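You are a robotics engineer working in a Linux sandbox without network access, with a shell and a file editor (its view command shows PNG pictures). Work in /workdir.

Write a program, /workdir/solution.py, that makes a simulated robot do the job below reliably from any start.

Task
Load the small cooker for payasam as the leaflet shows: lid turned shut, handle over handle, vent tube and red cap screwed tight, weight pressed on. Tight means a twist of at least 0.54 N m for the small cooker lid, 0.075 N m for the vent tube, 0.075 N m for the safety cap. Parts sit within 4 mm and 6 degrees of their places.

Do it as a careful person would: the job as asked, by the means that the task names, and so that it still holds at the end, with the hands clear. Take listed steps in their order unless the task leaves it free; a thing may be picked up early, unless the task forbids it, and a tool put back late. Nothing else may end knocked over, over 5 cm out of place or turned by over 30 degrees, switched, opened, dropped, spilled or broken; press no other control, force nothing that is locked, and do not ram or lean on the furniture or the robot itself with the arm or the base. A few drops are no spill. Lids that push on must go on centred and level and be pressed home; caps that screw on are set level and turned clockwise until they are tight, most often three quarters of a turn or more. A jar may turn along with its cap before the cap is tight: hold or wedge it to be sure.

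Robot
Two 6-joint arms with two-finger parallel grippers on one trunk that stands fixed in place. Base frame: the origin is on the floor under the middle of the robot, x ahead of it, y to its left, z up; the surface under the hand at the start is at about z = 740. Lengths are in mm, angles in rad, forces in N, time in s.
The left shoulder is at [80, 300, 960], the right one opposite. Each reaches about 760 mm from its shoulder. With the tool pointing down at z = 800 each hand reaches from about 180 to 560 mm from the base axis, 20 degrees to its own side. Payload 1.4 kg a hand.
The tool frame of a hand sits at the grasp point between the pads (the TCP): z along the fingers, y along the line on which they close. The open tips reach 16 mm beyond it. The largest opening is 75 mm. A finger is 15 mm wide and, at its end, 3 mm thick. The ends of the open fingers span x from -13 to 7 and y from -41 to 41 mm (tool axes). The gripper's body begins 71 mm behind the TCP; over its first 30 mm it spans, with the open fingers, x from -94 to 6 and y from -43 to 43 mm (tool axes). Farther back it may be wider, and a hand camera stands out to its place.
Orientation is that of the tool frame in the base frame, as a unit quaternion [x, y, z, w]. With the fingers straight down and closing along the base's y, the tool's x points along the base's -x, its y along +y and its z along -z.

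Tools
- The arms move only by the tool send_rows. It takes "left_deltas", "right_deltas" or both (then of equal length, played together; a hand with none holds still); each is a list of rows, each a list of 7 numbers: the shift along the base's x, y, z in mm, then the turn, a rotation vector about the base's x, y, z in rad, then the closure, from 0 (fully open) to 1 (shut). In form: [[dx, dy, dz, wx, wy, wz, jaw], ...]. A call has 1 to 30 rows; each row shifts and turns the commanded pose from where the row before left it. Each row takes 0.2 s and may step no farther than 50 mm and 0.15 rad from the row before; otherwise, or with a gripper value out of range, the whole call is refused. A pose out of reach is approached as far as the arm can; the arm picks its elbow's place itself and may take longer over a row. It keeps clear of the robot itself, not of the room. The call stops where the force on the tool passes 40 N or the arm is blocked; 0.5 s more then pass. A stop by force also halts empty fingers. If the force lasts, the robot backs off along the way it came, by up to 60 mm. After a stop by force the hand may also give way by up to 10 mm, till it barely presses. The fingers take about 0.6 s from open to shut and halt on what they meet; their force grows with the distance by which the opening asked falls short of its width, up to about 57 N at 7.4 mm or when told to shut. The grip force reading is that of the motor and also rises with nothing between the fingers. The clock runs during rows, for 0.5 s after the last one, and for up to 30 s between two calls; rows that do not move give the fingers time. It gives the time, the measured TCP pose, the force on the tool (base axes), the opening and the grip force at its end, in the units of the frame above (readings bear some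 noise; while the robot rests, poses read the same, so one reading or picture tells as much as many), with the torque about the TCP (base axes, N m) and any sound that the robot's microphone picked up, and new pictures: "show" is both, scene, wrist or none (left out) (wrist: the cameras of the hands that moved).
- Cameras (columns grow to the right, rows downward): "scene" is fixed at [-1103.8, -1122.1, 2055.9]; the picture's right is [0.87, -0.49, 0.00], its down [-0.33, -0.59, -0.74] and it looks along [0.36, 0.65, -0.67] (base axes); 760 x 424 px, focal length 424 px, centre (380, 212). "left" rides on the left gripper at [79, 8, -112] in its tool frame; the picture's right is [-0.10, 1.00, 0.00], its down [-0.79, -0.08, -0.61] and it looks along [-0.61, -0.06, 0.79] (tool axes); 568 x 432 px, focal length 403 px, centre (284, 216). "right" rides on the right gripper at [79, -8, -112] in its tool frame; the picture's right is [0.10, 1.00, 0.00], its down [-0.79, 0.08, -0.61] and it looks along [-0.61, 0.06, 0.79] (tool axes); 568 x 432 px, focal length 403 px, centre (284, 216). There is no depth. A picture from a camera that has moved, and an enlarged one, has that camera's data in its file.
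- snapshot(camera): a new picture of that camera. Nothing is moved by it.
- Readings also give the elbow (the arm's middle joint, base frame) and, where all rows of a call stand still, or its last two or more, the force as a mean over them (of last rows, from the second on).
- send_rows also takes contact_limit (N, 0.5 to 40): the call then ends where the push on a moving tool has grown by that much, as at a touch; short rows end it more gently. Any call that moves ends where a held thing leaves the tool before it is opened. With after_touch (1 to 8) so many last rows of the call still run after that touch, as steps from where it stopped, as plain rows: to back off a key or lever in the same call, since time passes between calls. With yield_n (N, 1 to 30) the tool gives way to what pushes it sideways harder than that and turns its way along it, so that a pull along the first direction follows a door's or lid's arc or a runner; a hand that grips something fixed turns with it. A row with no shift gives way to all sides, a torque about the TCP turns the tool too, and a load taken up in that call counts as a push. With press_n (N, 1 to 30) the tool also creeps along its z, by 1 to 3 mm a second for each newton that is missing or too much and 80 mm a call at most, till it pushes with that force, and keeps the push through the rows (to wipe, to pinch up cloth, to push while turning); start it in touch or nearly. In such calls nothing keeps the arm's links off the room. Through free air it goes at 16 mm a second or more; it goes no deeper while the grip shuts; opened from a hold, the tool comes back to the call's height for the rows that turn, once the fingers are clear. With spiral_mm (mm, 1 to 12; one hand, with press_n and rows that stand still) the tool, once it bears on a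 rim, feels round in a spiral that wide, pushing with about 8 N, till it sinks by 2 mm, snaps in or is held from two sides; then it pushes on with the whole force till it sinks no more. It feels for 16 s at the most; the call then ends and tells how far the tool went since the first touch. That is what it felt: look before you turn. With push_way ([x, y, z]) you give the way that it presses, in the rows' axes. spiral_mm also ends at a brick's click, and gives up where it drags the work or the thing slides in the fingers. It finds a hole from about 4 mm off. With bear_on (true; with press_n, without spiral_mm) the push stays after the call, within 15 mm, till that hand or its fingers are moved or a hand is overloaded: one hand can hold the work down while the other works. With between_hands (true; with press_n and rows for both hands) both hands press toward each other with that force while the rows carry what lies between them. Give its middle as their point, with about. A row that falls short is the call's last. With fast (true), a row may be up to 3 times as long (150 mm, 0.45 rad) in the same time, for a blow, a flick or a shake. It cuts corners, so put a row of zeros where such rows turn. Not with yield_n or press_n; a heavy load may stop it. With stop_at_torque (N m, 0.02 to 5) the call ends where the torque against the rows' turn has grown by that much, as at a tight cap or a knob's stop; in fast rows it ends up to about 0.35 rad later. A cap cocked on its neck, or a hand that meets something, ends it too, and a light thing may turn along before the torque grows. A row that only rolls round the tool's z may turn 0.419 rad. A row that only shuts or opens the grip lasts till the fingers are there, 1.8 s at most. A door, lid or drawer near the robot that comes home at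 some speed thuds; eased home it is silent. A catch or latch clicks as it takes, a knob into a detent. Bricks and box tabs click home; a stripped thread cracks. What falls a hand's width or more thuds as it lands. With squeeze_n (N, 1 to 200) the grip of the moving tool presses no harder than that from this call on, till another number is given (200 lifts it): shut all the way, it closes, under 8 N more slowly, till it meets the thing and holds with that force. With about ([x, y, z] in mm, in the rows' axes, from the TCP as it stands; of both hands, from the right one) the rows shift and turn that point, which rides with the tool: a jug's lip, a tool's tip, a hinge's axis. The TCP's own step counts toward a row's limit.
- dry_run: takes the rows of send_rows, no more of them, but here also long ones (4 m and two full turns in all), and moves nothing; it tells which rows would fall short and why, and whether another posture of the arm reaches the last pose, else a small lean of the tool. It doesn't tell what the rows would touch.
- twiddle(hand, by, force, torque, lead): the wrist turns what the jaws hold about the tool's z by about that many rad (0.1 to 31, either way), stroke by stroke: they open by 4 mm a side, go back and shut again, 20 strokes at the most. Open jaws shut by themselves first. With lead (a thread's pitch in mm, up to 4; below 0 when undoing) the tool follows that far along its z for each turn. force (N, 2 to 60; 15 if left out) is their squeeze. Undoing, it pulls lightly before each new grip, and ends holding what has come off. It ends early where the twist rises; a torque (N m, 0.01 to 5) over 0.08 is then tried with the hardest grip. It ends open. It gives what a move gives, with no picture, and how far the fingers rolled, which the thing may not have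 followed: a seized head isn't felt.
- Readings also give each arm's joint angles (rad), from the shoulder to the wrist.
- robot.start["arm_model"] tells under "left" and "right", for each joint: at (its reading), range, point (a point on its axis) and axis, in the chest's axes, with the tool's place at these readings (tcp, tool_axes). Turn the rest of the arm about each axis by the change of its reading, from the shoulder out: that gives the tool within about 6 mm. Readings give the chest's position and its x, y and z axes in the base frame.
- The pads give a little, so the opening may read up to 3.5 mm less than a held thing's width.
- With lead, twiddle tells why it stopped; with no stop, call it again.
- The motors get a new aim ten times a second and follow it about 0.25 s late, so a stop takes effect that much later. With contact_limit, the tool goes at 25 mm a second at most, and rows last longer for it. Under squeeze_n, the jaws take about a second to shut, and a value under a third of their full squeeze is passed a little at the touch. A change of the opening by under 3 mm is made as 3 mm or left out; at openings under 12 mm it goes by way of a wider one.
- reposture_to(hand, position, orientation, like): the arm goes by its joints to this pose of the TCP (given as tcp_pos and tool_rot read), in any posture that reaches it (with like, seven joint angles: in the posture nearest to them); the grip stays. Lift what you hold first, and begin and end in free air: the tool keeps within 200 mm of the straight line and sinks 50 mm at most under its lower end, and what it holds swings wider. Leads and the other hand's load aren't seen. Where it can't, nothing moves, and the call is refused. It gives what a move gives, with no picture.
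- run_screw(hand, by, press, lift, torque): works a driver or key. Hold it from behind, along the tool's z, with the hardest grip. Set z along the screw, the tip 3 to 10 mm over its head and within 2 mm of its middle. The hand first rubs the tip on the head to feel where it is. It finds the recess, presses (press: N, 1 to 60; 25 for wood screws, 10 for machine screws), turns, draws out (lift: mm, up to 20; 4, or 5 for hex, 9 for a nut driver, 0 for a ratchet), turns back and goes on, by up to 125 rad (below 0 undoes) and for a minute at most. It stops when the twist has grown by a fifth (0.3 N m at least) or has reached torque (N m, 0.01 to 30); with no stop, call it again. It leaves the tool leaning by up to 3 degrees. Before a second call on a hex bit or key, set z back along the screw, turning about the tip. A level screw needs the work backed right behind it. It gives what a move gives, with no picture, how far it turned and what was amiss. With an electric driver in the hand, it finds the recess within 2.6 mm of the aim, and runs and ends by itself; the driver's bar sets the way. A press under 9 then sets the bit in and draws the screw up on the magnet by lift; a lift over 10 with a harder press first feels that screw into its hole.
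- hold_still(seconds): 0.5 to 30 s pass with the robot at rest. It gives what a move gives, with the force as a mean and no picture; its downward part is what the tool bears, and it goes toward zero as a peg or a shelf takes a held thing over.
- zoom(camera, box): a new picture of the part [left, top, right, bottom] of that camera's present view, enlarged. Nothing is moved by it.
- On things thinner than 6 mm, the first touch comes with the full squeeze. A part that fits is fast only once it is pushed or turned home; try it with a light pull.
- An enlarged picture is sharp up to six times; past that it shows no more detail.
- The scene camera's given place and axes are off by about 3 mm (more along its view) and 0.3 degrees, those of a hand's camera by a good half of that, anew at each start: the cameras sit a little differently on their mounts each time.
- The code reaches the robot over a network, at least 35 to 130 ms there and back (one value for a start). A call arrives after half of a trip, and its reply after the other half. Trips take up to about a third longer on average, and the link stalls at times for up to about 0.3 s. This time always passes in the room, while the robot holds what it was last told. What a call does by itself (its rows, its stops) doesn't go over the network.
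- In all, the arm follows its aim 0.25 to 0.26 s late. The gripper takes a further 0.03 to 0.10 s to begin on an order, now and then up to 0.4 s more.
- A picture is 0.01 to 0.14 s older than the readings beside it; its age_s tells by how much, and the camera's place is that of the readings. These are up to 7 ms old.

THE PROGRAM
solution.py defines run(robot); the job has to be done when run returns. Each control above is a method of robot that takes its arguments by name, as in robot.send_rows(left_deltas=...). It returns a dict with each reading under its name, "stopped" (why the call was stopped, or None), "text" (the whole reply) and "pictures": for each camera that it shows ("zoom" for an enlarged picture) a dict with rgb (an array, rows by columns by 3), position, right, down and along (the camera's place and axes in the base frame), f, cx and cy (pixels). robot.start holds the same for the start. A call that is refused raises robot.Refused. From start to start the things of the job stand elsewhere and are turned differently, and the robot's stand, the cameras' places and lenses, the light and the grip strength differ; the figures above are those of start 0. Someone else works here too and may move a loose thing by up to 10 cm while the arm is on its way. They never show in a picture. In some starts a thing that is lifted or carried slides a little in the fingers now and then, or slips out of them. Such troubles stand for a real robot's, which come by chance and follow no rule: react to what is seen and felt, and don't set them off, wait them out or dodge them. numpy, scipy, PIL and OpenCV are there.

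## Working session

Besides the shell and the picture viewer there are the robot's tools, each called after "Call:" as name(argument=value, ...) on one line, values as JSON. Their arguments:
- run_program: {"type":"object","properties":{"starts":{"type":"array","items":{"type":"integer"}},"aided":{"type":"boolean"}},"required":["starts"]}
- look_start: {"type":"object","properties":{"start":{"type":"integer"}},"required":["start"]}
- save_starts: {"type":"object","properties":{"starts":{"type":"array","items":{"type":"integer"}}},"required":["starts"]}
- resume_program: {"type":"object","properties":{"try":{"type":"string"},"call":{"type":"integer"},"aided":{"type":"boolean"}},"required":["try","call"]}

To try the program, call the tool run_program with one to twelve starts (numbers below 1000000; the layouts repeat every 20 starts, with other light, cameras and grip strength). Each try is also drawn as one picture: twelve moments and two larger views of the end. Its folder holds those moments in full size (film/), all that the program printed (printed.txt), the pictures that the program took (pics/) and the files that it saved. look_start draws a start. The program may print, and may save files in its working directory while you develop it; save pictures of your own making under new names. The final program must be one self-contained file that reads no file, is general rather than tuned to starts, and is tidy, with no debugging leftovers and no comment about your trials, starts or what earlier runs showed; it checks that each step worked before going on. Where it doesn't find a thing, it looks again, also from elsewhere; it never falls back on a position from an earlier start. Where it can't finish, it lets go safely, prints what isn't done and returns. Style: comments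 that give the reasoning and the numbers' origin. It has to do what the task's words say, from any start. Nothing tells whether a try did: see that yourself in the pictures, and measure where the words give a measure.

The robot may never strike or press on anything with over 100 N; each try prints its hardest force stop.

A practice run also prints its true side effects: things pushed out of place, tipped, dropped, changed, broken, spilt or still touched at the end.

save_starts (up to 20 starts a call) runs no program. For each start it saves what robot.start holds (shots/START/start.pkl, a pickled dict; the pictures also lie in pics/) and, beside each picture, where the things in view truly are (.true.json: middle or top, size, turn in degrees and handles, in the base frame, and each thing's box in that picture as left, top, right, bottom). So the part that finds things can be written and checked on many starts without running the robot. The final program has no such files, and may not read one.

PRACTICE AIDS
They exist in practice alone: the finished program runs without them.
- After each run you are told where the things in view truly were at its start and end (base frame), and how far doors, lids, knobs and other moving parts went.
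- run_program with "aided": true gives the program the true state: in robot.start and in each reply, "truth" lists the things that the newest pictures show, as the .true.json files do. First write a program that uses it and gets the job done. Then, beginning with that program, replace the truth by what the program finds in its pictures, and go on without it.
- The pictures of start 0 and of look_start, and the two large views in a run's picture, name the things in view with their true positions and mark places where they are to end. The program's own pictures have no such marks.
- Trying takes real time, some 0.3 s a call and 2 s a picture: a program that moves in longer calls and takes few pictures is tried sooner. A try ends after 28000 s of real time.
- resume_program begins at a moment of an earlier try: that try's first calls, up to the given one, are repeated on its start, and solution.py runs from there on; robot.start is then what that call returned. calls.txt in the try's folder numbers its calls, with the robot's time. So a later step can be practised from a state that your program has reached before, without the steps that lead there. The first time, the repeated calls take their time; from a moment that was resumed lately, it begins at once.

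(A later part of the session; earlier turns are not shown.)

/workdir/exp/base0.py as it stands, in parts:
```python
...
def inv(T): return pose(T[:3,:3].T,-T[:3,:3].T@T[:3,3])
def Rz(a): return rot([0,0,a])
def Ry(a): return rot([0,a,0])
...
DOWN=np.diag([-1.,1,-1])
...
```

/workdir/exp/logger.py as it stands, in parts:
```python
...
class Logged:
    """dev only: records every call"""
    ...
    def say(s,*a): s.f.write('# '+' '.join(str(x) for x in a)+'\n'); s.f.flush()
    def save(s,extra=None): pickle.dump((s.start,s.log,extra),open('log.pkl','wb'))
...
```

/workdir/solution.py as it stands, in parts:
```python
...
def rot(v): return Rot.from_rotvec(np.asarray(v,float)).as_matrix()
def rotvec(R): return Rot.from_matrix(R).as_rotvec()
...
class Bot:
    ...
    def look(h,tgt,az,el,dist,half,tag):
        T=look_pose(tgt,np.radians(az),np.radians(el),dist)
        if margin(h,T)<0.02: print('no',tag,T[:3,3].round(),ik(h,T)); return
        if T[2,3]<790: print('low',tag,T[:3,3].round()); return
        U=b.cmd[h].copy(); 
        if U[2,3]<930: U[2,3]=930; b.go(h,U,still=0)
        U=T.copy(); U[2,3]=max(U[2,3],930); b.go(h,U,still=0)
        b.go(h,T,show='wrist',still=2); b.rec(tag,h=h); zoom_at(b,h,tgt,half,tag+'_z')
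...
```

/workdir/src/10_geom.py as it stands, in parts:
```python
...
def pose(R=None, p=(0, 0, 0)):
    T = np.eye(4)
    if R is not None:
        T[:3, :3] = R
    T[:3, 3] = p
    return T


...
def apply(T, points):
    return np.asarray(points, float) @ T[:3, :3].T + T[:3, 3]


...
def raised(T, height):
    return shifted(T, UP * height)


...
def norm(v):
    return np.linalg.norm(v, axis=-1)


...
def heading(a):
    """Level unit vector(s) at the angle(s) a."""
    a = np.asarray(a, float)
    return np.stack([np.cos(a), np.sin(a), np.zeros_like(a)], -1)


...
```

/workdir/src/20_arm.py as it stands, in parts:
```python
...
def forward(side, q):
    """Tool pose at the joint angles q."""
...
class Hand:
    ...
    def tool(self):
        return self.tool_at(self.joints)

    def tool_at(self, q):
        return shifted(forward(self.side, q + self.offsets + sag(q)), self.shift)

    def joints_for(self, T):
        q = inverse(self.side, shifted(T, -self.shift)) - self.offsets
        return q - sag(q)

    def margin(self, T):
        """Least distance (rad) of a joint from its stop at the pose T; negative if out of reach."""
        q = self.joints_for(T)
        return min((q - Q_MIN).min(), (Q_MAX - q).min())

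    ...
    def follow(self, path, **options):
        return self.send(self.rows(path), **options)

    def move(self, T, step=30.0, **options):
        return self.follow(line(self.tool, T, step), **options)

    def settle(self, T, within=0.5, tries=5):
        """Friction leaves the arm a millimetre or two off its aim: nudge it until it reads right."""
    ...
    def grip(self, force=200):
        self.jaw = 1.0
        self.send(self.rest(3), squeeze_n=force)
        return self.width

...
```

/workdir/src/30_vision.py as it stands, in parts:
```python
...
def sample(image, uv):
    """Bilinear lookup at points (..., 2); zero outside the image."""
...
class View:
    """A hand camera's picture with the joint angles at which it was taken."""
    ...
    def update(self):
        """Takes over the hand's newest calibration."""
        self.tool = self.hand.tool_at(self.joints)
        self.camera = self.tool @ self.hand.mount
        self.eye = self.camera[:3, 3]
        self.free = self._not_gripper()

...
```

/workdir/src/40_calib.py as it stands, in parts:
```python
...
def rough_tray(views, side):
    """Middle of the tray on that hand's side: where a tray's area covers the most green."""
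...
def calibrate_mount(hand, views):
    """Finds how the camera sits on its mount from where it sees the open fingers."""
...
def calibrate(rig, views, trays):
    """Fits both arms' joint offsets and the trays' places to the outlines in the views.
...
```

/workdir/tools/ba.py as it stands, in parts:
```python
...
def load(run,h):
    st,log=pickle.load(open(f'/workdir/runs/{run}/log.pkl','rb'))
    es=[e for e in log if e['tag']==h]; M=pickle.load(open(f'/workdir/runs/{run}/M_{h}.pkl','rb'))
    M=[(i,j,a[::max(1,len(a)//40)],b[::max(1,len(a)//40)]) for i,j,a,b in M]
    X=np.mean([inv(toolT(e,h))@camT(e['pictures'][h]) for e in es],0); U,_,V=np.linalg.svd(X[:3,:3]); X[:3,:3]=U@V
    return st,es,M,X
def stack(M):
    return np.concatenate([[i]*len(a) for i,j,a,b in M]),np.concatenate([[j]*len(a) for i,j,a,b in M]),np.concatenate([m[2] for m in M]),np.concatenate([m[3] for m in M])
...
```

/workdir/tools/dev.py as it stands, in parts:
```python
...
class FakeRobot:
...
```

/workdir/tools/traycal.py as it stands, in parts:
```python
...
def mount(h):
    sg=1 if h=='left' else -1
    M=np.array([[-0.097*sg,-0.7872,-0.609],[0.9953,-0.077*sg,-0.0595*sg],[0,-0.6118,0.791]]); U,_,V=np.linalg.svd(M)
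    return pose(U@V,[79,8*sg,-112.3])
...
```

View /workdir/pics/a.png

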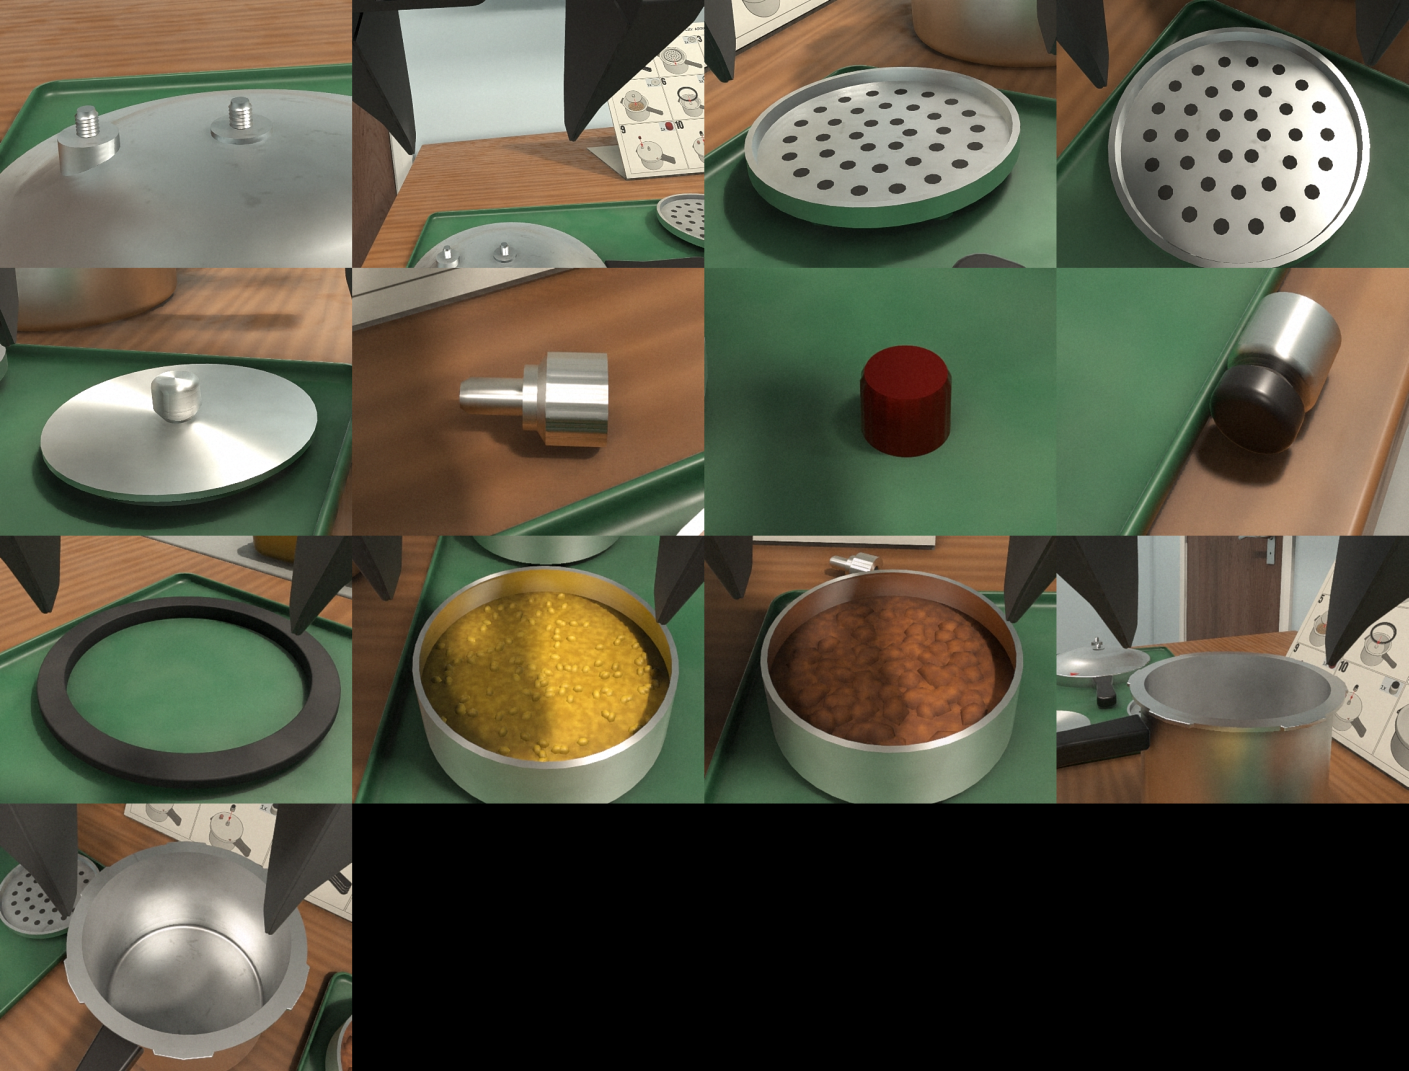

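```bash
cd /workdir && cat > tools/lay.py <<'E'
import json,numpy as np
def layout(n):
    d={}
    import glob
    for f in sorted(glob.glob(f'/workdir/shots/{n}/pics/*.true.json')+glob.glob(f'/workdir/shots/{n}/*.true.json')):
        for t in json.load(open(f))['things']:
            nm=t['name']
            if nm=='green tray': nm='trayL' if t['centre'][1]>-100 else 'trayR'
            d[nm]=t
    return d
if __name__=='__main__':
  L=np.array([60,300]);R=np.array([60,-300])
  for n in range(20):
    d=layout(n); s=f'{n:2d}'
    def c(k,off=0):
        t=d.get(k)
        if t is None: return None
        a=np.radians(t['yaw']); return np.array(t['centre'][:2])-off*np.array([np.cos(a),np.sin(a)])
    p=c('small cooker',42); 
    s+=f" pot({p[0]:.0f},{p[1]:.0f})y{d['small cooker']['yaw']:.0f} L{np.linalg.norm(p-L):.0f} R{np.linalg.norm(p-R):.0f}|"
    for k,nm,off in(('cooker grid','gr',0),('pan cover','co',0),('small cooker lid','lid',48)):
        q=c(k,off)
        s+=f" {nm} L{np.linalg.norm(q-L):.0f} R{np.linalg.norm(q-R):.0f}" if q is not None else f' {nm}?'
    s+=f" y{d['small cooker lid']['yaw']:.0f}|" if 'small cooker lid' in d else '|'
    for k,nm in(('dal pan','dal'),('jaggery pan','jag'),('rubber gasket','gas'),('vent tube','vt'),('safety cap','cap'),('whistle weight','wt')):
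        q=c(k); s+=f" {nm}{np.linalg.norm(q-R):.0f}" if q is not None else f' {nm}?'
    print(s)
E
python3 tools/lay.py
```

```text
 0 pot(437,-180)y180 L610 R396| gr L489 R502 co L359 R404 lid L344 R659 y-96| dal258 jag405 gas489 vt503 cap390 wt228
 1 pot(537,-180)y-180 L677 R492| gr L598 R608 co L481 R489 lid L463 R725 y-94| dal380 jag527 gas549 vt600 cap393 wt414
 2 pot(487,-130)y-180 L606 R460| gr L546 R605 co L398 R475 lid L416 R713 y144| dal300 jag437 gas483 vt557 cap349 wt337
 3 pot(487,-80)y-180 L572 R480| gr L508 R633 co L359 R533 lid L415 R784 y-93| dal300 jag450 gas425 vt503 cap433 wt339
 4 pot(525,-162)y180 L655 R485| gr L558 R592 co L427 R466 lid L403 R703 y-88| dal356 jag504 gas523 vt672 cap327 wt397
 5 pot(433,-120)y0 L562 R414| gr L510 R576 co L373 R467 lid L426 R716 y145| dal306 jag442 gas449 vt569 cap322 wt426
 6 pot(462,-179)y178 L626 R420| gr L548 R554 co L424 R428 lid L380 R666 y-89| dal307 jag455 gas483 vt528 cap357 wt264
 7 pot(539,-120)y-174 L637 R512| gr L562 R635 co L413 R524 lid L456 R772 y-95| dal350 jag500 gas548 vt557 cap476 wt394
 8 pot(547,-132)y179 L651 R515| gr L576 R653 co L440 R523 lid L433 R754 y-85| dal382 jag517 gas496 vt624 cap391 wt252
 9 pot(471,-181)y-178 L632 R428| gr L544 R557 co L409 R443 lid L401 R690 y-94| dal307 jag455 gas483 vt603 cap? wt378
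10 pot(446,-184)y180 L619 R403| gr L553 R567 co L422 R445 lid L401 R688 y-91| dal307 jag455 gas483 vt547 cap381 wt338
11 pot(528,-133)y180 L638 R497| gr L573 R645 co L439 R512 lid L423 R741 y-85| dal356 jag496 gas492 vt633 cap438 wt363
12 pot(394,26)y-176 L432 R467| gr L383 R657 co L229 R573 lid L337 R829 y-87| dal270 jag406 gas323 vt408 cap298 wt181
13 pot(453,-83)y177 L549 R449| gr L445 R571 co L302 R485 lid L347 R741 y-95| dal252 jag402 gas398 vt455 cap258 wt?
14 pot(581,12)y-180 L595 R607| gr L570 R756 co L415 R640 lid L494 R883 y-88| dal422 jag566 gas486 vt? cap360 wt359
15 pot(503,-81)y-179 L584 R494| gr L522 R623 co L381 R509 lid L401 R755 y-90| dal301 jag450 gas479 vt540 cap346 wt305
16 pot(437,-131)y-178 L572 R413| gr L515 R577 co L346 R431 lid L283 R640 y0| dal261 jag410 gas440 vt423 cap164 wt339
17 pot(457,-124)y175 L580 R434| gr L489 R576 co L350 R472 lid L365 R723 y-92| dal309 jag437 gas446 vt525 cap430 wt295
18 pot(467,-166)y-174 L618 R428| gr L520 R540 co L381 R423 lid L382 R654 y157| dal307 jag455 gas483 vt? cap338 wt297
19 pot(490,-32)y-180 L543 R507| gr L467 R634 co L316 R540 lid L386 R794 y-92| dal310 jag456 gas401 vt554 cap389 wt262
```

```bash
cd /workdir && cat exp/e1.py; cat tools/rz.py; sed -n 1,200p tools/full.py | head -60; ls runs/005_start0 runs/005_start0/pics | head -20
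```

```text
def run(robot):
    b=Bot(robot); rng=np.random.default_rng(1)
    tr={t['name']:np.array(t['centre']) for t in robot.start['truth']}
    trays=[np.array(t['centre']) for t in robot.start['truth'] if t['name']=='green tray']
    for h in ('right','left'):
        sg=1 if h=='left' else -1
        tray=max(trays,key=lambda c:sg*c[1])
        home=b.T(h)
        n=0
        while n<24:
            tgt=tray+[rng.uniform(-60,100),rng.uniform(-120,120)-sg*60,0]
            R=Rz(rng.uniform(-1.5,1.5))@Ry(rng.uniform(-0.3,0.6))@Rx(rng.uniform(-0.3,0.3))@DOWN
            look=R@np.array([-0.61,0,0.79]); look=R@Ry(0.2)@np.array([-0.61,0,0.79])
            p=tgt-look*rng.uniform(330,480)-R@[79,0,-112]
            T=pose(R,p)
            if p[2]<960 or p[0]<220 or p[0]>520 or sg*p[1]<60: continue
            C=b.cmd[h]; w=rotvec(R@C[:3,:3].T)
            if min(margin(h,pose(rot(w*u)@C[:3,:3],C[:3,3]*(1-u)+p*u)) for u in np.linspace(0.1,1,10))<0.06: continue
            b.go(h,T,show='wrist'); b.rec(h); n+=1
            E=inv(T)@b.T(h)
            print(h,p.round(),(b.T(h)[:3,3]-p).round(1),np.degrees(rotvec(E[:3,:3])).round(1),ik(h,b.T(h)).round(3),b.last[h+'_joint angles'])
        b.go(h,pose(DOWN,[290,sg*330,1010]))
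    b.save()
from traycal import *
def grads(pic,sig=0.7):
    im=np.sqrt(cv2.GaussianBlur(pic['rgb'].astype(np.float32),(0,0),sig)+4)
    return cv2.Scharr(im,-1,1,0)/32,cv2.Scharr(im,-1,0,1)/32
def samp(A,uv):
    uv=uv.astype(np.float32); sh=uv.shape[:-1]; uv=uv.reshape(sh[0],-1,2)
    return cv2.remap(A,uv[...,0],uv[...,1],cv2.INTER_LINEAR).reshape(sh+A.shape[2:])
def rzmap(views,c,rs,zs,n=60):
    a=np.arange(n)*2*np.pi/n; S=np.zeros((len(zs),len(rs))); N=S+1e-6
    e=np.stack([np.cos(a),np.sin(a),0*a],1); t=np.stack([-np.sin(a),np.cos(a),0*a],1)
    P=rs[None,:,None,None]*e+np.array([c[0],c[1],0])+zs[:,None,None,None]*[0,0,1]
    for pic,T,m in views:
        if (np.array([c[0],c[1],zs[0]])-T[:3,3])@T[:3,2]<120: continue
        gx,gy=grads(pic); uv=proj(T,pic,P); d=proj(T,pic,P+t)-uv; d/=np.linalg.norm(d,axis=-1,keepdims=True)
        g=np.linalg.norm(samp(gx,uv)*d[...,1:]-samp(gy,uv)*d[...,:1],axis=-1); ok=samp(m,uv)>250
        S+=(np.tanh(g/1.5)*ok).sum(-1); N+=ok.sum(-1)
    return S/N
def peaks(S,rs,zs,k=6):
    from scipy.ndimage import maximum_filter
    I,J=np.nonzero(S==maximum_filter(S,7)); o=np.argsort(-S[I,J])[:k]
    return [(round(float(rs[J[i]]),1),round(float(zs[I[i]]),1),round(float(S[I[i],J[i]]),2)) for i in o]
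if __name__=='__main__':
  ims=[]
  for run in ('005_start0','005_start9'):
    st,log=pickle.load(open(f'/workdir/runs/{run}/log.pkl','rb'))
    tr={t['name']:t for t in st['truth']}
    V={h:[(e['pictures'][h],T,gmask(h)) for e,T in zip([e for e in log if e['tag']==h],pickle.load(open(f'/workdir/runs/{run}/B_{h}.pkl','rb'))[4])] for h in('left','right')}
    for n,h,r0,z0,off in(('dal pan','right',38,740,0),('jaggery pan','right',38,740,0),('rubber gasket','right',60,730,0),('small cooker','right',64,830,38),('cooker grid','left',40,735,0),('pan cover','left',38,730,0),('small cooker lid','left',72,735,48)):
        t=tr[n]; y=np.radians(t['yaw']); c=np.array(t['centre'][:2])-off*np.array([np.cos(y),np.sin(y)])
        rs=np.arange(r0,r0+30,.3); zs=np.arange(z0,z0+48,.6)
        S=rzmap(V[h],c,rs,zs); print(n,peaks(S,rs,zs,4))
        ims.append(cv2.applyColorMap(cv2.resize((S[::-1]/S.max()*255).astype(np.uint8),(200,320)),cv2.COLORMAP_INFERNO)[...,::-1])
  sheet(ims,7,'a',flip=False)
from rz import *
import sys
CIRC={'dal pan':[(54.5,780),(52,780)],'jaggery pan':[(54.5,780),(52,780)],'rubber gasket':[(69.9,753),(85,753)],'small cooker':[(73.5,862),(86,862)],'cooker grid':[(60,762),(57,762)],'pan cover':[(56,753)],'small cooker lid':[(92.5,762)]}
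FIXZ={'dal pan','jaggery pan','cooker grid'}
def run(run):
    st,log=pickle.load(open(f'/workdir/runs/{run}/log.pkl','rb'))
    tr={t['name']:t for t in st['truth']}
    tr0=np.array([[*t['centre'][:2],np.radians(t['yaw']+90)] for t in st['truth'] if t['name']=='green tray'])
    V=[]
    for h in('right','left'):
        for e,T in zip([e for e in log if e['tag']==h],pickle.load(open(f'/workdir/runs/{run}/B_{h}.pkl','rb'))[4]):
            pic=e['pictures'][h]; V.append(dict(e=e,h=h,pic=pic,T=T,g=grads(pic,0.6),m=gmask(h),tray=rays(pic,tray_edge(pic,h)[0][::2])))
    names=list(CIRC); x0=[];pr=[];idx={}
    for n in names:
        t=tr[n]; y=np.radians(t['yaw']); off={'small cooker':37,'small cooker lid':48}.get(n,0); c=np.array(t['centre'][:2])-off*np.array([np.cos(y),np.sin(y)])
        idx[n]=len(x0); x0+=[*c,CIRC[n][0][1]]+[r for r,z in CIRC[n]]; pr+=[3 if off else .3]*2+[.3 if n in FIXZ else 3]+[1.5]*len(CIRC[n])
    it0=len(x0); x0+=[*tr0.ravel(),749,1,1,15]; pr+=[.5,.5,.01]*2+[2,2,2,5]
    x0=np.array(x0,float);pr=np.array(pr); x=x0.copy(); nx=len(x); a=np.arange(90)*2*np.pi/90; e=np.stack([np.cos(a),np.sin(a),0*a],1); t=np.stack([-np.sin(a),np.cos(a),0*a],1)
    for it,(w,sc) in enumerate([(5,2),(4,1.5),(3,1),(2,.7),(2,.5),(1.5,.4),(1.5,.3),(1.5,.3),(1.5,.3),(1.5,.3)]):
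        N=nx+6*len(V); H=np.zeros((N,N)); g=np.zeros(N); allr=[]
        H[:nx,:nx]+=np.diag(1/pr**2); g[:nx]+=(x-x0)/pr**2
        def add(f,cols,k,wt):
            T=V[k]['T']; r=f(T,x); J=[]
            for c in cols: y=x.copy(); y[c]+=1e-4; J.append((f(T,y)-r)/1e-4)
            for c in range(6): d=np.zeros(6); d[c]=1e-4; J.append((f(T@pose(rot(d[3:]/57.3),d[:3]),x)-r)/1e-4)
            J=np.stack(J,1); W=wt/(1+(r/sc)**2)**2/sc**2*.3; I=np.r_[cols,nx+6*k+np.arange(6)]
            H[np.ix_(I,I)]+=J.T@(J*W[:,None]); g[I]+=J.T@(r*W); return r
        for k,v in enumerate(V):
            I=nx+6*k+np.arange(6); H[I,I]+=[1/9]*3+[1]*3; pic=v['pic']
            add(lambda T,x:tray_res(T,v['tray'],x[it0:it0+6].reshape(2,3),x[it0+6:it0+10]),np.arange(it0,it0+10),k,.5)
            for n in names:
                i=idx[n]; nc=len(CIRC[n])
                if (x[i:i+3]-v['T'][:3,3])@v['T'][:3,2]<150 or np.linalg.norm(x[i:i+3]-v['T'][:3,3])>560: continue
                for c in range(nc):
                    if n=='cooker grid' and c==1: continue
                    P=lambda x:x[i:i+3]+x[i+3+c]*e
                    uv=proj(v['T'],pic,P(x)); d=proj(v['T'],pic,P(x)+t)-uv; d/=np.linalg.norm(d,axis=1,keepdims=True); nn=np.stack([d[:,1],-d[:,0]],1)
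                    o=np.arange(-w-.5,w+.6,.25); U=uv[:,None]+nn[:,None]*o[None,:,None]
                    G=np.linalg.norm(samp(v['g'][0],U)*nn[:,None,:1]+samp(v['g'][1],U)*nn[:,None,1:],axis=-1)
                    G=cv2.GaussianBlur(G,(5,1),1.2)
                    pk=(G[:,1:-1]>G[:,2:])&(G[:,1:-1]>=G[:,:-2])&(G[:,1:-1]>.5)
                    s=np.where(pk,np.sqrt(G[:,1:-1])*np.exp(-.5*(o[1:-1]/w*1.3)**2),0); j=s.argmax(1)+1; R=np.arange(len(j))
                    ok=(s.max(1)>0)&(samp(v['m'],uv[:,None])[:,0]>250)
                    if ok.sum()<15: continue
                    A,B,C=G[R,j-1],G[R,j],G[R,j+1]; oo=o[j]+.25*.5*(A-C)/np.minimum(A-2*B+C,-1e-6); E=(uv+nn*oo[:,None])[ok]
                    if 'pan' in n and nc==2: continue
                    allr.append(add(lambda T,x:((proj(T,pic,P(x)[ok])-E)*nn[ok]).sum(1),np.array([i,i+1,i+2,i+3+c]),k,1))
        d=-np.linalg.solve(H,g); x+=d[:nx]
        for k,v in enumerate(V): dd=d[nx+6*k:nx+6*k+6]; v['T']=v['T']@pose(rot(dd[3:]/57.3),dd[:3])
    print('med',np.median(np.abs(np.concatenate(allr))))
    for n in names: i=idx[n]; print(n,(x[i:i+2]-x0[i:i+2]),x[i+2:i+3+len(CIRC[n])])
    print('tray',x[it0+6:])
    S=np.linalg.inv(H)
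    pickle.dump([(v['h'],(jq(v['e'],v['h'])+ik(v['h'],toolT(v['e'],v['h'])))/2,v['T'],S[nx+6*k:nx+6*k+6,nx+6*k:nx+6*k+6]) for k,v in enumerate(V)],open(f'/workdir/runs/{run}/F.pkl','wb'))
for r in sys.argv[1:]: run(r)
runs/005_start0:
B_left.pkl
B_right.pkl
F.pkl
M_left.pkl
M_right.pkl
calls.txt
film
film.png
log.pkl
pics
printed.txt
solution.py

runs/005_start0/pics:
000_left.json
000_left.png
000_right.json
000_right.png
000_scene.json
```

```bash
cd /workdir && cat > tools/surv.py <<'E'
import sys; sys.path.insert(0,'tools')
from dev import *
import itertools
st=pickle.load(open('shots/0/start.pkl','rb'))
rig=Rig(FakeRobot(st))
for h,ys in((rig.right,(-760,-20)),(rig.left,(-120,620))):
    v=View(h,st['pictures'][h.side]); free=cv2.erode(v.free,np.ones((15,15)))
    G=np.stack([*np.meshgrid(np.arange(170,770,20.),np.arange(*ys,20.),indexing='ij')],-1).reshape(-1,2); G=np.c_[G,np.full(len(G),750.)]
    s=1 if h.side=='left' else -1
    C=[]
    for x,y,z,az,p in itertools.product(range(240,521,40),range(140,541,40),(1000,1040,1080),range(-90,91,15),(-15,0,15,30)):
        T=pose(Rz(az*DEG)@Ry(p*DEG)@DOWN,[x,s*y,z])
        if h.margin(T)<0.2: continue
        cam=T@h.mount; L=apply(inv(cam),G); uv=403*L[:,:2]/np.maximum(L[:,2:],1)+[284,216]
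        cov=(sample(free,uv)>.99)*np.clip(480/norm(L),0,1)**2
        q=h.joints_for(T); J=[]
        for k in range(6):
            d,w=gap(cam,forward(h.side,q+np.eye(6)[k]*1e-4)@h.mount); J.append(np.r_[d/2,w/(.25*DEG)]/1e-4*DEG)
        J+=[np.r_[np.eye(3)[k]/2,0,0,0] for k in range(2)]+[np.r_[np.cross(UP,cam[:3,3]-[450,s*300,0])/2,UP/(.25*DEG)]*DEG]
        J=np.array(J).T
        C.append(((x,s*y,z,az,p),cov,J.T@J,q))
    print(len(C))
    cov=np.array([c[1] for c in C]); H=np.array([c[2] for c in C]); P=np.diag([4,4,4,1/16,1/16,1/16,1e-3,1e-3,1e-2])
    N=7; sel=list(np.random.default_rng(0).integers(len(C),size=N))
    for it in range(4):
        for k in range(N):
            o=[sel[j] for j in range(N) if j!=k]; tot=cov[o].sum(0)+cov; S=np.linalg.inv(P+H[o].sum(0)+H)
            sc=(1-np.exp(-1.2*tot)).mean(1)-0.1*np.sqrt(S[:,3,3]+S[:,4,4]+S[:,5,5])
            sel[k]=sc.argmax()
    tot=cov[sel].sum(0); print(h.side,[C[i][0] for i in sel],(tot>0).mean(),((cov[sel]>0).sum(0)>1).mean(),np.sqrt(np.diag(np.linalg.inv(P+H[sel].sum(0)))))
E
python3 tools/surv.py
```

```text
737
right [(240, -420, 1000, 30, -15), (240, -220, 1000, -30, -15), (240, -300, 1000, -45, -15), (480, -260, 1000, -15, -15), (360, -540, 1000, -75, -15), (240, -180, 1000, -90, 30), (280, -340, 1000, -60, -15)] 0.9819819819819819 0.9108108108108108 [0.27 0.25 0.27 0.2  0.1  0.22 1.3  1.67 0.17]
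737
left [(280, 380, 1000, -45, -15), (400, 140, 1000, -75, -15), (240, 460, 1040, -90, 30), (240, 220, 1000, 30, -15), (480, 340, 1000, 30, -15), (240, 420, 1000, -30, -15), (320, 260, 1000, -60, -15)] 0.9936936936936936 0.8927927927927928 [0.27 0.26 0.28 0.21 0.1  0.22 1.31 1.69 0.17]
```

```bash
cd /workdir && cat > exp/common.py <<'E'


SURV={'right':[(300,-330,1000,0,0),(260,-300,1000,75,10),(240,-420,1000,30,-15),(360,-540,1000,-75,-15),(280,-340,1000,-60,-15),(240,-200,1000,-90,30),(240,-220,1000,-30,-15),(480,-260,1000,-15,-15)],
      'left':[(300,300,1000,0,0),(240,460,1040,-90,30),(280,380,1000,-45,-15),(400,160,1000,-75,-15),(260,170,1000,80,20),(240,220,1000,30,-15),(480,340,1000,30,-15),(240,420,1000,-30,-15)]}
def jmove(h,T,**kw):
    a,b=h.joints,h.joints_for(T); n=int(np.abs(b-a).max()/0.1)+1
    return h.follow([h.tool_at(a+(b-a)*k/n) for k in range(1,n+1)],**kw)
def survey(rig,R):
    views=[];trays=[]
    for h in rig.hands:
        own=[]
        for x,y,z,az,p in SURV[h.side]:
            jmove(h,pose(Rz(az*DEG)@Ry(p*DEG)@DOWN,[x,y,z])); own.append(h.look())
        jmove(h,pose(DOWN,[270,370 if h is rig.left else -400,1010]))
        calibrate_mount(h,own[:4])
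        for v in own: v.update()
        trays.append(rough_tray(own,h.side)); views+=own
    trays,w=calibrate(rig,views,trays)
    R.say('trays',trays,w)
    print('CAL=',[[np.round(h.offsets,5).tolist(),np.round(h.shift,2).tolist(),np.round(rotvec(h.mount[:3,:3]),5).tolist(),np.round(h.mount[:3,3],2).tolist()] for h in rig.hands])
    return views,trays
def setcal(rig,CAL):
    for h,c in zip(rig.hands,CAL): h.offsets=np.array(c[0]); h.shift=np.array(c[1]); h.mount=pose(rot(c[2]),c[3])
def truth(R,name,off=0):
    t=R.truth[name]; return np.array(t['centre'],float)-off*heading(t['yaw']*DEG)
def tell(R,*names):
    R.snapshot(camera='scene')
    for n in names:
        t=R.truth[n]; R.say(n,t['centre'],t['yaw'],t['tilt'],t['foot_top_z'])
E
cat > exp/e3.py <<'E'
def run(robot):
    R=Logged(robot); rig=Rig(R)
    views,trays=survey(rig,R)
    R.say([ (t['centre'],t['yaw']) for t in robot.start['truth'] if t['name']=='green tray'])
    h=rig.right
    # settle behaviour
    for p in ([330,-330,900],[330,-330,899],[333,-330,899],[333,-327,899],[400,-300,880],[400,-300,900]):
        T=pose(Ry(-.3)@DOWN,p); h.move(T); R.say('moved',*gap(T,h.tool)[0].round(1),np.degrees(gap(T,h.tool)[1]))
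        for k in range(4):
            h.follow([T]); R.say('  nudge',*gap(T,h.tool)[0].round(1),np.degrees(gap(T,h.tool)[1]))
    jmove(h,pose(DOWN,[270,-400,1010]))
    R.save()
E
cat > mk.sh <<'E'
#!/bin/bash
cd /workdir; cat src/*.py exp/logger.py exp/common.py "$@" > solution.py; python3 -m py_compile solution.py
E
chmod +x mk.sh; ./mk.sh exp/e3.py
```

```text
(no output)
```

Call:
run_program(starts=[0], aided=true)

```text
start 0: the program ran to its end; ended at 84 s after 65 calls; force stops 0; side effects: none; picture: runs/008_start0/film.png
truly, at the start (base frame, mm): small cooker middle [395.0, -180.0, 801.0], turned 180.0 degrees; cooker grid middle [454.0, 11.0, 753.0], turned 84.0 degrees; dal pan middle [310.0, -365.0, 762.0], turned 90.0 degrees; jaggery pan middle [460.0, -365.0, 762.0], turned 90.0 degrees; pan cover middle [295.0, 29.0, 757.0], turned 84.0 degrees; rubber gasket middle [439.0, -609.0, 749.0], turned -110.0 degrees; small cooker lid middle [397.0, 215.0, 769.0], turned -96.0 degrees; vent tube middle [561.0, -339.0, 750.0], turned 65.0 degrees; safety cap middle [418.0, -455.0, 751.0], turned -110.0 degrees; whistle weight middle [222.0, -461.0, 752.0], turned 89.0 degrees; green tray middle [390.0, 159.0, 746.0], turned -96.0 degrees; green tray middle [385.0, -505.0, 746.0], turned -90.0 degrees; cooker leaflet middle [702.0, -187.0, 873.0], turned -93.0 degrees
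truly, at the end (base frame, mm): small cooker middle [395.0, -180.0, 801.0], turned 180.0 degrees; cooker grid middle [454.0, 11.0, 753.0], turned 84.0 degrees; dal pan middle [310.0, -365.0, 762.0], turned 90.0 degrees; jaggery pan middle [460.0, -365.0, 762.0], turned 90.0 degrees; pan cover middle [295.0, 29.0, 757.0], turned 84.0 degrees; rubber gasket middle [439.0, -609.0, 749.0], turned -110.0 degrees; small cooker lid middle [397.0, 215.0, 769.0], turned -96.0 degrees; vent tube middle [561.0, -339.0, 750.0], turned 65.0 degrees; safety cap middle [418.0, -455.0, 751.0], turned -110.0 degrees; whistle weight middle [222.0, -461.0, 752.0], turned 89.0 degrees; green tray middle [385.0, -505.0, 746.0], turned -90.0 degrees; green tray middle [390.0, 159.0, 746.0], turned -96.0 degrees
CAL= [[[-0.00247, 0.00487, -0.00485, -0.01775, -0.00502, -0.01459], [-7.35, 2.02, 2.77], [-0.49801, -0.5493, 1.60041], [78.76, 8.18, -111.58]], [[-0.00979, 0.00146, -0.00259, 0.01886, 0.04911, -0.03908], [5.62, -8.75, 1.14], [-0.53137, -0.48395, 1.41582], [77.29, -7.45, -110.42]]]
```

```bash
cd /workdir && grep '^#' runs/008_start0/log.txt; grep -v '^#' runs/008_start0/log.txt | sed -n '33,42p' | cut -c1-220; tail -3 runs/008_start0/calls.txt | cut -c1-200
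```

```text
# trays [[ 386.91  160.78   -0.11]
# [([390.0, 159.0, 746.0], -96.0), ([385.0, -505.0, 746.0], -90.0)]
# moved -1.2 3.0 1.4 [0.38 0.28 0.82]
#   nudge -0.1 -0.9 -0.8 [ 0.27 -0.2   0.12]
#   nudge 0.9 -0.6 -0.1 [-0.06 -0.08 -0.04]
#   nudge 0.6 -0.5 -0.1 [-0.06 -0.07 -0.04]
#   nudge 0.3 0.6 -0.2 [-0.05 -0.06 -0.16]
# moved 0.2 0.6 0.7 [-0.05 -0.06 -0.16]
#   nudge -1.6 -1.4 -0.3 [ 0.07  0.14 -0.15]
#   nudge 0.2 -0.5 -0.1 [-0.19  0.15  0.05]
#   nudge 0.3 0.3 -0.1 [-0.1   0.15  0.18]
#   nudge 0.3 0.2 0.2 [-0.1   0.15  0.18]
# moved -1.2 -0.4 -0.1 [-0.06 -0.3  -0.04]
#   nudge 0.1 -0.3 -0.1 [ 0.05  0.04 -0.03]
#   nudge 1.2 -0.4 1.2 [ 0.03 -0.07  0.08]
#   nudge -0.7 -0.0 -0.8 [0.03 0.27 0.08]
#   nudge -0.8 -0.0 -0.5 [ 0.08 -0.07 -0.26]
# moved 1.5 0.7 0.7 [ 0.17 -0.14 -0.12]
#   nudge 0.4 0.7 0.0 [ 0.04 -0.03 -0.03]
#   nudge -0.4 -0.2 -0.6 [ 0.06  0.08 -0.14]
#   nudge 0.0 0.6 -0.5 [ 0.04  0.08 -0.03]
#   nudge -0.5 -0.3 0.2 [-0.1  -0.15  0.19]
# moved -0.2 -0.0 0.8 [-0.01  0.33  0.44]
#   nudge -0.3 -0.3 -0.4 [-0.28  0.   -0.05]
#   nudge -0.1 -0.6 -0.1 [-0.01 -0.13 -0.36]
#   nudge 0.1 0.0 0.2 [-0.06 -0.13 -0.02]
#   nudge 0.1 -0.1 0.2 [-0.06 -0.13 -0.02]
# moved 1.2 -0.4 -1.7 [-0.04  0.22 -0.14]
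#   nudge 0.9 0.0 1.8 [ 0.15 -0.24  0.13]
#   nudge -2.0 0.5 0.0 [0.14 0.11 0.23]
#   nudge 0.9 -0.4 0.9 [ 0.19 -0.13 -0.1 ]
#   nudge 0.6 0.9 0.4 [-0.21 -0.12  0.19]
33 snapshot {'camera': 'right'}
34 t53.7 send_rows right {'right_deltas': 8} p[269.9, -400.9, 1008.3] F[0.2, 0.3, 0.4] M[0.0, -0.02, -0.04] w75.0 g0.1  
 [ 382.89 -507.71    0.  ]] 0.469056910097196
35 t59.1 send_rows right {'right_deltas': 5} p[327.4, -325.9, 900.8] F[1.6, -0.9, 0.1] M[0.01, 0.02, 0.04] w75.0 g0.1  
36 t59.9 send_rows right {'right_deltas': 1} p[328.4, -329.8, 898.6] F[1.2, 0.5, -0.1] M[0.01, 0.04, -0.02] w75.0 g0.1  
37 t60.6 send_rows right {'right_deltas': 1} p[329.4, -329.5, 899.4] F[-1.2, 0.0, -0.5] M[0.02, -0.01, -0.01] w75.0 g0.0  
38 t61.4 send_rows right {'right_deltas': 1} p[329.1, -329.4, 899.4] F[0.9, 0.4, 0.0] M[0.0, 0.0, 0.02] w75.0 g0.0  
39 t62.2 send_rows right {'right_deltas': 1} p[328.8, -328.3, 899.3] F[2.0, -0.5, 0.6] M[0.01, 0.0, 0.01] w75.0 g0.0  
40 t63.0 send_rows right {'right_deltas': 1} p[328.7, -328.3, 899.2] F[1.1, -0.4, 0.5] M[0.03, -0.01, 0.05] w75.0 g0.1  
41 t63.9 send_rows right {'right_deltas': 1} p[326.9, -330.3, 898.1] F[0.5, -1.0, -0.4] M[-0.02, 0.05, 0.0] w75.0 g0.0  
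63 81.4 s send_rows
64 82.2 s send_rows
65 84.3 s send_rows
```

```bash
cd /workdir && cat >> exp/common.py <<'E'
CAL0=[[[-0.00247, 0.00487, -0.00485, -0.01775, -0.00502, -0.01459], [-7.35, 2.02, 2.77], [-0.49801, -0.5493, 1.60041], [78.76, 8.18, -111.58]], [[-0.00979, 0.00146, -0.00259, 0.01886, 0.04911, -0.03908], [5.62, -8.75, 1.14], [-0.53137, -0.48395, 1.41582], [77.29, -7.45, -110.42]]]
E
cat > exp/e4.py <<'E'
def run(robot):
    R=Logged(robot); rig=Rig(R); setcal(rig,CAL0); h=rig.right
    h.grip(); R.snapshot(camera='scene')
    def pot():
        R.snapshot(camera='scene'); return truth(R,'small cooker',42)
    c=pot(); c0=c.copy(); R.say('pot',c)
    vis=lambda z:(np.interp(-z,[-16,-4,16,25,40,53],[3,4,8.4,13,19,23]),np.interp(-z,[-16,-8,0,13,26,42,60,71],[5,13,19,25,33,45,70,94]))
    for az in (0,-90,-45,90,45):
      Rt=Rz(az*DEG)@DOWN; d=Rt.T@[0,-1,0]
      for z in (8,-10,-25,-40,-55,-68,-80):
        t,b=vis(z)
        if z<-70: t=43
        pts=np.array([[7,t,0],[7,-t,0],[-b,t,0],[-b,-t,0]]); far=(pts@d).max(); 
        near=(pts*[1,.1,1]@d).max()-(15 if abs(az)>1 and az<0 else 3)
        if az==0: lat=Rt@[-b/2+3,0,0]
        else: lat=Rt@pts[(pts@d).argmax()]*[1,0,0] if abs(az)==45 else np.zeros(3)
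        P=np.array([c[0]-lat[0],c[1]+89+far+12,860+z]); Q=P.copy(); Q[1]=c[1]+89+near-3
        jmove(h,pose(Rt,[P[0],P[1],900])); h.move(pose(Rt,P)); h.settle(pose(Rt,P),1,2)
        s=h.move(pose(Rt,Q),step=5); y=h.tool[:3,3].copy(); F=h.force
        h.move(pose(Rt,P)); h.move(pose(Rt,[P[0],P[1],900]))
        c1=pot(); R.say(f'az{az} dir{d[:2].round(1)} z{y[2]-860:.0f} support {y[1]-c1[1]-89:.1f} visual {far:.1f} moved {c[1]-c1[1]:.0f} yaw {R.truth["small cooker"]["yaw"]} F{F} {s}'); c=c1
        if c0[1]-c[1]>8:
            A=pose(DOWN,[c[0],c[1]+50,900]); jmove(h,A); h.move(raised(A,-36)); h.move(pose(DOWN,[c[0],c0[1]+72,864]),step=5); y=h.tool[1,3]; h.move(raised(A,-36)); h.move(A); c=pot(); R.say('   inner',round(y-c[1],1),c)
E
./mk.sh exp/e4.py
```

```text
(no output)
```

Call:
resume_program(try="008_start0", call=34, aided=true)

```text
start 0: the program ran to its end; ended at 1199 s after 477 calls; force stops 0; side effects: none; picture: runs/009_start0/film.png
truly, at the start (base frame, mm): small cooker middle [395.0, -180.0, 801.0], turned 180.0 degrees; cooker grid middle [454.0, 11.0, 753.0], turned 84.0 degrees; dal pan middle [310.0, -365.0, 762.0], turned 90.0 degrees; jaggery pan middle [460.0, -365.0, 762.0], turned 90.0 degrees; pan cover middle [295.0, 29.0, 757.0], turned 84.0 degrees; rubber gasket middle [439.0, -609.0, 749.0], turned -110.0 degrees; small cooker lid middle [397.0, 215.0, 769.0], turned -96.0 degrees; vent tube middle [561.0, -339.0, 750.0], turned 65.0 degrees; safety cap middle [418.0, -455.0, 751.0], turned -110.0 degrees; whistle weight middle [222.0, -461.0, 752.0], turned 89.0 degrees; green tray middle [390.0, 159.0, 746.0], turned -96.0 degrees; green tray middle [385.0, -505.0, 746.0], turned -90.0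 degrees; cooker leaflet middle [702.0, -187.0, 873.0], turned -93.0 degrees
truly, at the end (base frame, mm): small cooker middle [484.0, -204.0, 801.0], turned 170.0 degrees; cooker grid middle [468.0, -8.0, 753.0], turned 64.0 degrees; dal pan middle [309.0, -377.0, 762.0], turned 86.0 degrees; jaggery pan middle [459.0, -387.0, 762.0], turned 86.0 degrees; pan cover middle [295.0, 29.0, 757.0], turned 84.0 degrees; rubber gasket middle [423.0, -629.0, 749.0], turned -113.0 degrees; small cooker lid middle [397.0, 215.0, 769.0], turned -96.0 degrees; whistle weight middle [214.0, -461.0, 752.0], turned 179.0 degrees; green tray middle [390.0, 159.0, 746.0], turned -96.0 degrees; cooker leaflet middle [703.0, -187.0, 873.0], turned -93.0 degrees
```

```bash
cd /workdir && grep '^#' runs/009_start0/log.txt
```

```text
# pot [ 437. -180.  801.]
# az0 dir[ 0. -1.] z6 support 0.4 visual 3.7 moved 2 yaw 179.0 F[ 3.2  3.9 -0.1] None
# az0 dir[ 0. -1.] z-8 support 4.3 visual 7.1 moved 4 yaw 178.0 F[2.8 4.  1.4] None
# az0 dir[ 0. -1.] z-27 support -50.4 visual 13.0 moved -52 yaw 175.0 F[ 2.1  3.2 -0.6] None
# az0 dir[ 0. -1.] z-42 support 12.9 visual 19.0 moved 12 yaw 167.0 F[2.8 4.8 0.2] None
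# az0 dir[ 0. -1.] z-54 support 19.9 visual 23.0 moved 17 yaw 164.0 F[2.6 3.2 0.5] None
# az0 dir[ 0. -1.] z-69 support 31.2 visual 23.0 moved 29 yaw 159.0 F[ 2.5  2.5 -1.9] None
#    inner 69.7 [ 466.57 -185.87  801.  ]
# az0 dir[ 0. -1.] z-83 support 27.9 visual 43.0 moved 27 yaw 161.0 F[ 2.2  3.8 -1.7] None
#    inner 67.9 [ 477.77 -186.39  801.  ]
# az-90 dir[-1. -0.] z9 support 11.5 visual 13.0 moved 8 yaw 172.0 F[2.8 4.7 2.5] None
#    inner 70.5 [ 481.94 -186.2   801.  ]
# az-90 dir[-1. -0.] z-9 support 28.6 visual 23.6 moved 15 yaw 174.0 F[3.2 3.3 2.5] None
#    inner 71.4 [ 485.97 -187.47  801.  ]
# az-90 dir[-1. -0.] z-24 support 44.1 visual 32.4 moved 22 yaw 177.0 F[1.7 4.5 3.8] None
#    inner 70.6 [ 490.84 -187.34  801.  ]
# az-90 dir[-1. -0.] z-36 support 56.3 visual 43.5 moved 18 yaw -175.0 F[-0.6  7.9 18.1] None
#    inner 70.8 [ 496.36 -188.71  801.  ]
# az-90 dir[-1. -0.] z-45 support 79.6 visual 63.1 moved 6 yaw -169.0 F[-1.4 11.5 36.2] None
#    inner 75.1 [ 500.23 -180.99  801.  ]
# az-90 dir[-1. -0.] z-50 support 59.6 visual 87.5 moved -12 yaw -169.0 F[-6.   4.8 27.6] None
# az-90 dir[-1. -0.] z-71 support 92.6 visual 94.0 moved 11 yaw -179.0 F[ 2.2  6.7 14.3] None
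# az-45 dir[-0.7 -0.7] z11 support 7.5 visual 11.8 moved 9 yaw 177.0 F[2.5 4.6 2.1] None
#    inner 70.3 [ 494. -184.  801.]
# az-45 dir[-0.7 -0.7] z-8 support 23.1 visual 21.7 moved 16 yaw 178.0 F[4.1 4.4 2.3] None
#    inner 70.0 [ 498.94 -185.8   801.  ]
# az-45 dir[-0.7 -0.7] z-23 support 37.2 visual 32.1 moved 25 yaw -180.0 F[3.4 4.6 1.1] None
#    inner 70.5 [ 501.77 -187.61  801.  ]
# az-45 dir[-0.7 -0.7] z-39 support 52.7 visual 44.2 moved 29 yaw -177.0 F[-0.2  5.8  5.7] None
#    inner 96.3 [ 505.69 -196.88  801.  ]
# az-45 dir[-0.7 -0.7] z-53 support 66.1 visual 60.9 moved 21 yaw -178.0 F[ 2.6 10.4  4.4] None
#    inner 101.9 [ 508.77 -206.61  801.  ]
# az-45 dir[-0.7 -0.7] z-63 support 89.3 visual 78.1 moved 28 yaw -175.0 F[0.6 8.2 2.8] None
#    inner 114.8 [ 515.48 -225.43  801.  ]
# az-45 dir[-0.7 -0.7] z-78 support 75.4 visual 96.9 moved 8 yaw -174.0 F[2.3 8.7 2.6] None
#    inner 119.5 [ 516.77 -233.61  801.  ]
# az90 dir[ 1. -0.] z5 support 2.5 visual 7.0 moved 1 yaw -175.0 F[ 3.9  3.7 -0.7] None
#    inner 119.7 [ 516.84 -234.34  801.  ]
# az90 dir[ 1. -0.] z-12 support 2.3 visual 7.0 moved 0 yaw -175.0 F[2.2 4.1 0.3] None
#    inner 120.4 [ 516.84 -234.34  801.  ]
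# az90 dir[ 1. -0.] z-27 support 2.4 visual 7.0 moved 0 yaw -175.0 F[ 3.2  3.2 -0.3] None
#    inner 121.9 [ 516.84 -234.34  801.  ]
# az90 dir[ 1. -0.] z-43 support 3.4 visual 7.0 moved 1 yaw -175.0 F[ 2.   3.4 -0.7] None
#    inner 122.1 [ 516.84 -234.34  801.  ]
# az90 dir[ 1. -0.] z-58 support 2.7 visual 7.0 moved 1 yaw -175.0 F[2.8 4.2 0.7] None
#    inner 121.9 [ 516.84 -235.34  801.  ]
# az90 dir[ 1. -0.] z-71 support 1.1 visual 7.0 moved 0 yaw -175.0 F[ 2.8  3.5 -0.6] None
#    inner 122.7 [ 516.84 -235.34  801.  ]
# az90 dir[ 1. -0.] z-82 support 0.2 visual 7.0 moved 0 yaw -175.0 F[ 3.7  1.6 -0.3] None
#    inner 121.3 [ 516.84 -235.34  801.  ]
# az45 dir[ 0.7 -0.7] z322 support 4.3 visual 7.5 moved 0 yaw -175.0 F[1.6 1.1 1.7] None
#    inner 122.2 [ 516.84 -235.34  801.  ]
# az45 dir[ 0.7 -0.7] z331 support 10.8 visual 10.0 moved 0 yaw -175.0 F[-0.6 -0.6 -1.6] None
#    inner 123.6 [ 516.84 -235.34  801.  ]
# az45 dir[ 0.7 -0.7] z-21 support 8.4 visual 14.1 moved 0 yaw -175.0 F[-1.5  2.5  4.1] None
#    inner 122.6 [ 516.84 -235.34  801.  ]
# az45 dir[ 0.7 -0.7] z-41 support 13.9 visual 18.4 moved -0 yaw -176.0 F[2.2 8.9 3.4] None
#    inner 121.6 [ 517.9  -235.07  801.  ]
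# az45 dir[ 0.7 -0.7] z-56 support 15.7 visual 21.2 moved 0 yaw -176.0 F[-2.9  7.1  3.2] None
#    inner 119.3 [ 519.9  -235.07  801.  ]
# az45 dir[ 0.7 -0.7] z-70 support 21.9 visual 21.2 moved 8 yaw -177.0 F[4.5 9.9 2.7] None
#    inner 129.0 [ 519.94 -242.8   801.  ]
# az45 dir[ 0.7 -0.7] z-81 support -16.9 visual 35.4 moved -32 yaw 170.0 F[2.  9.3 1.8] None
#    inner 93.6 [ 525.36 -211.29  801.  ]
```

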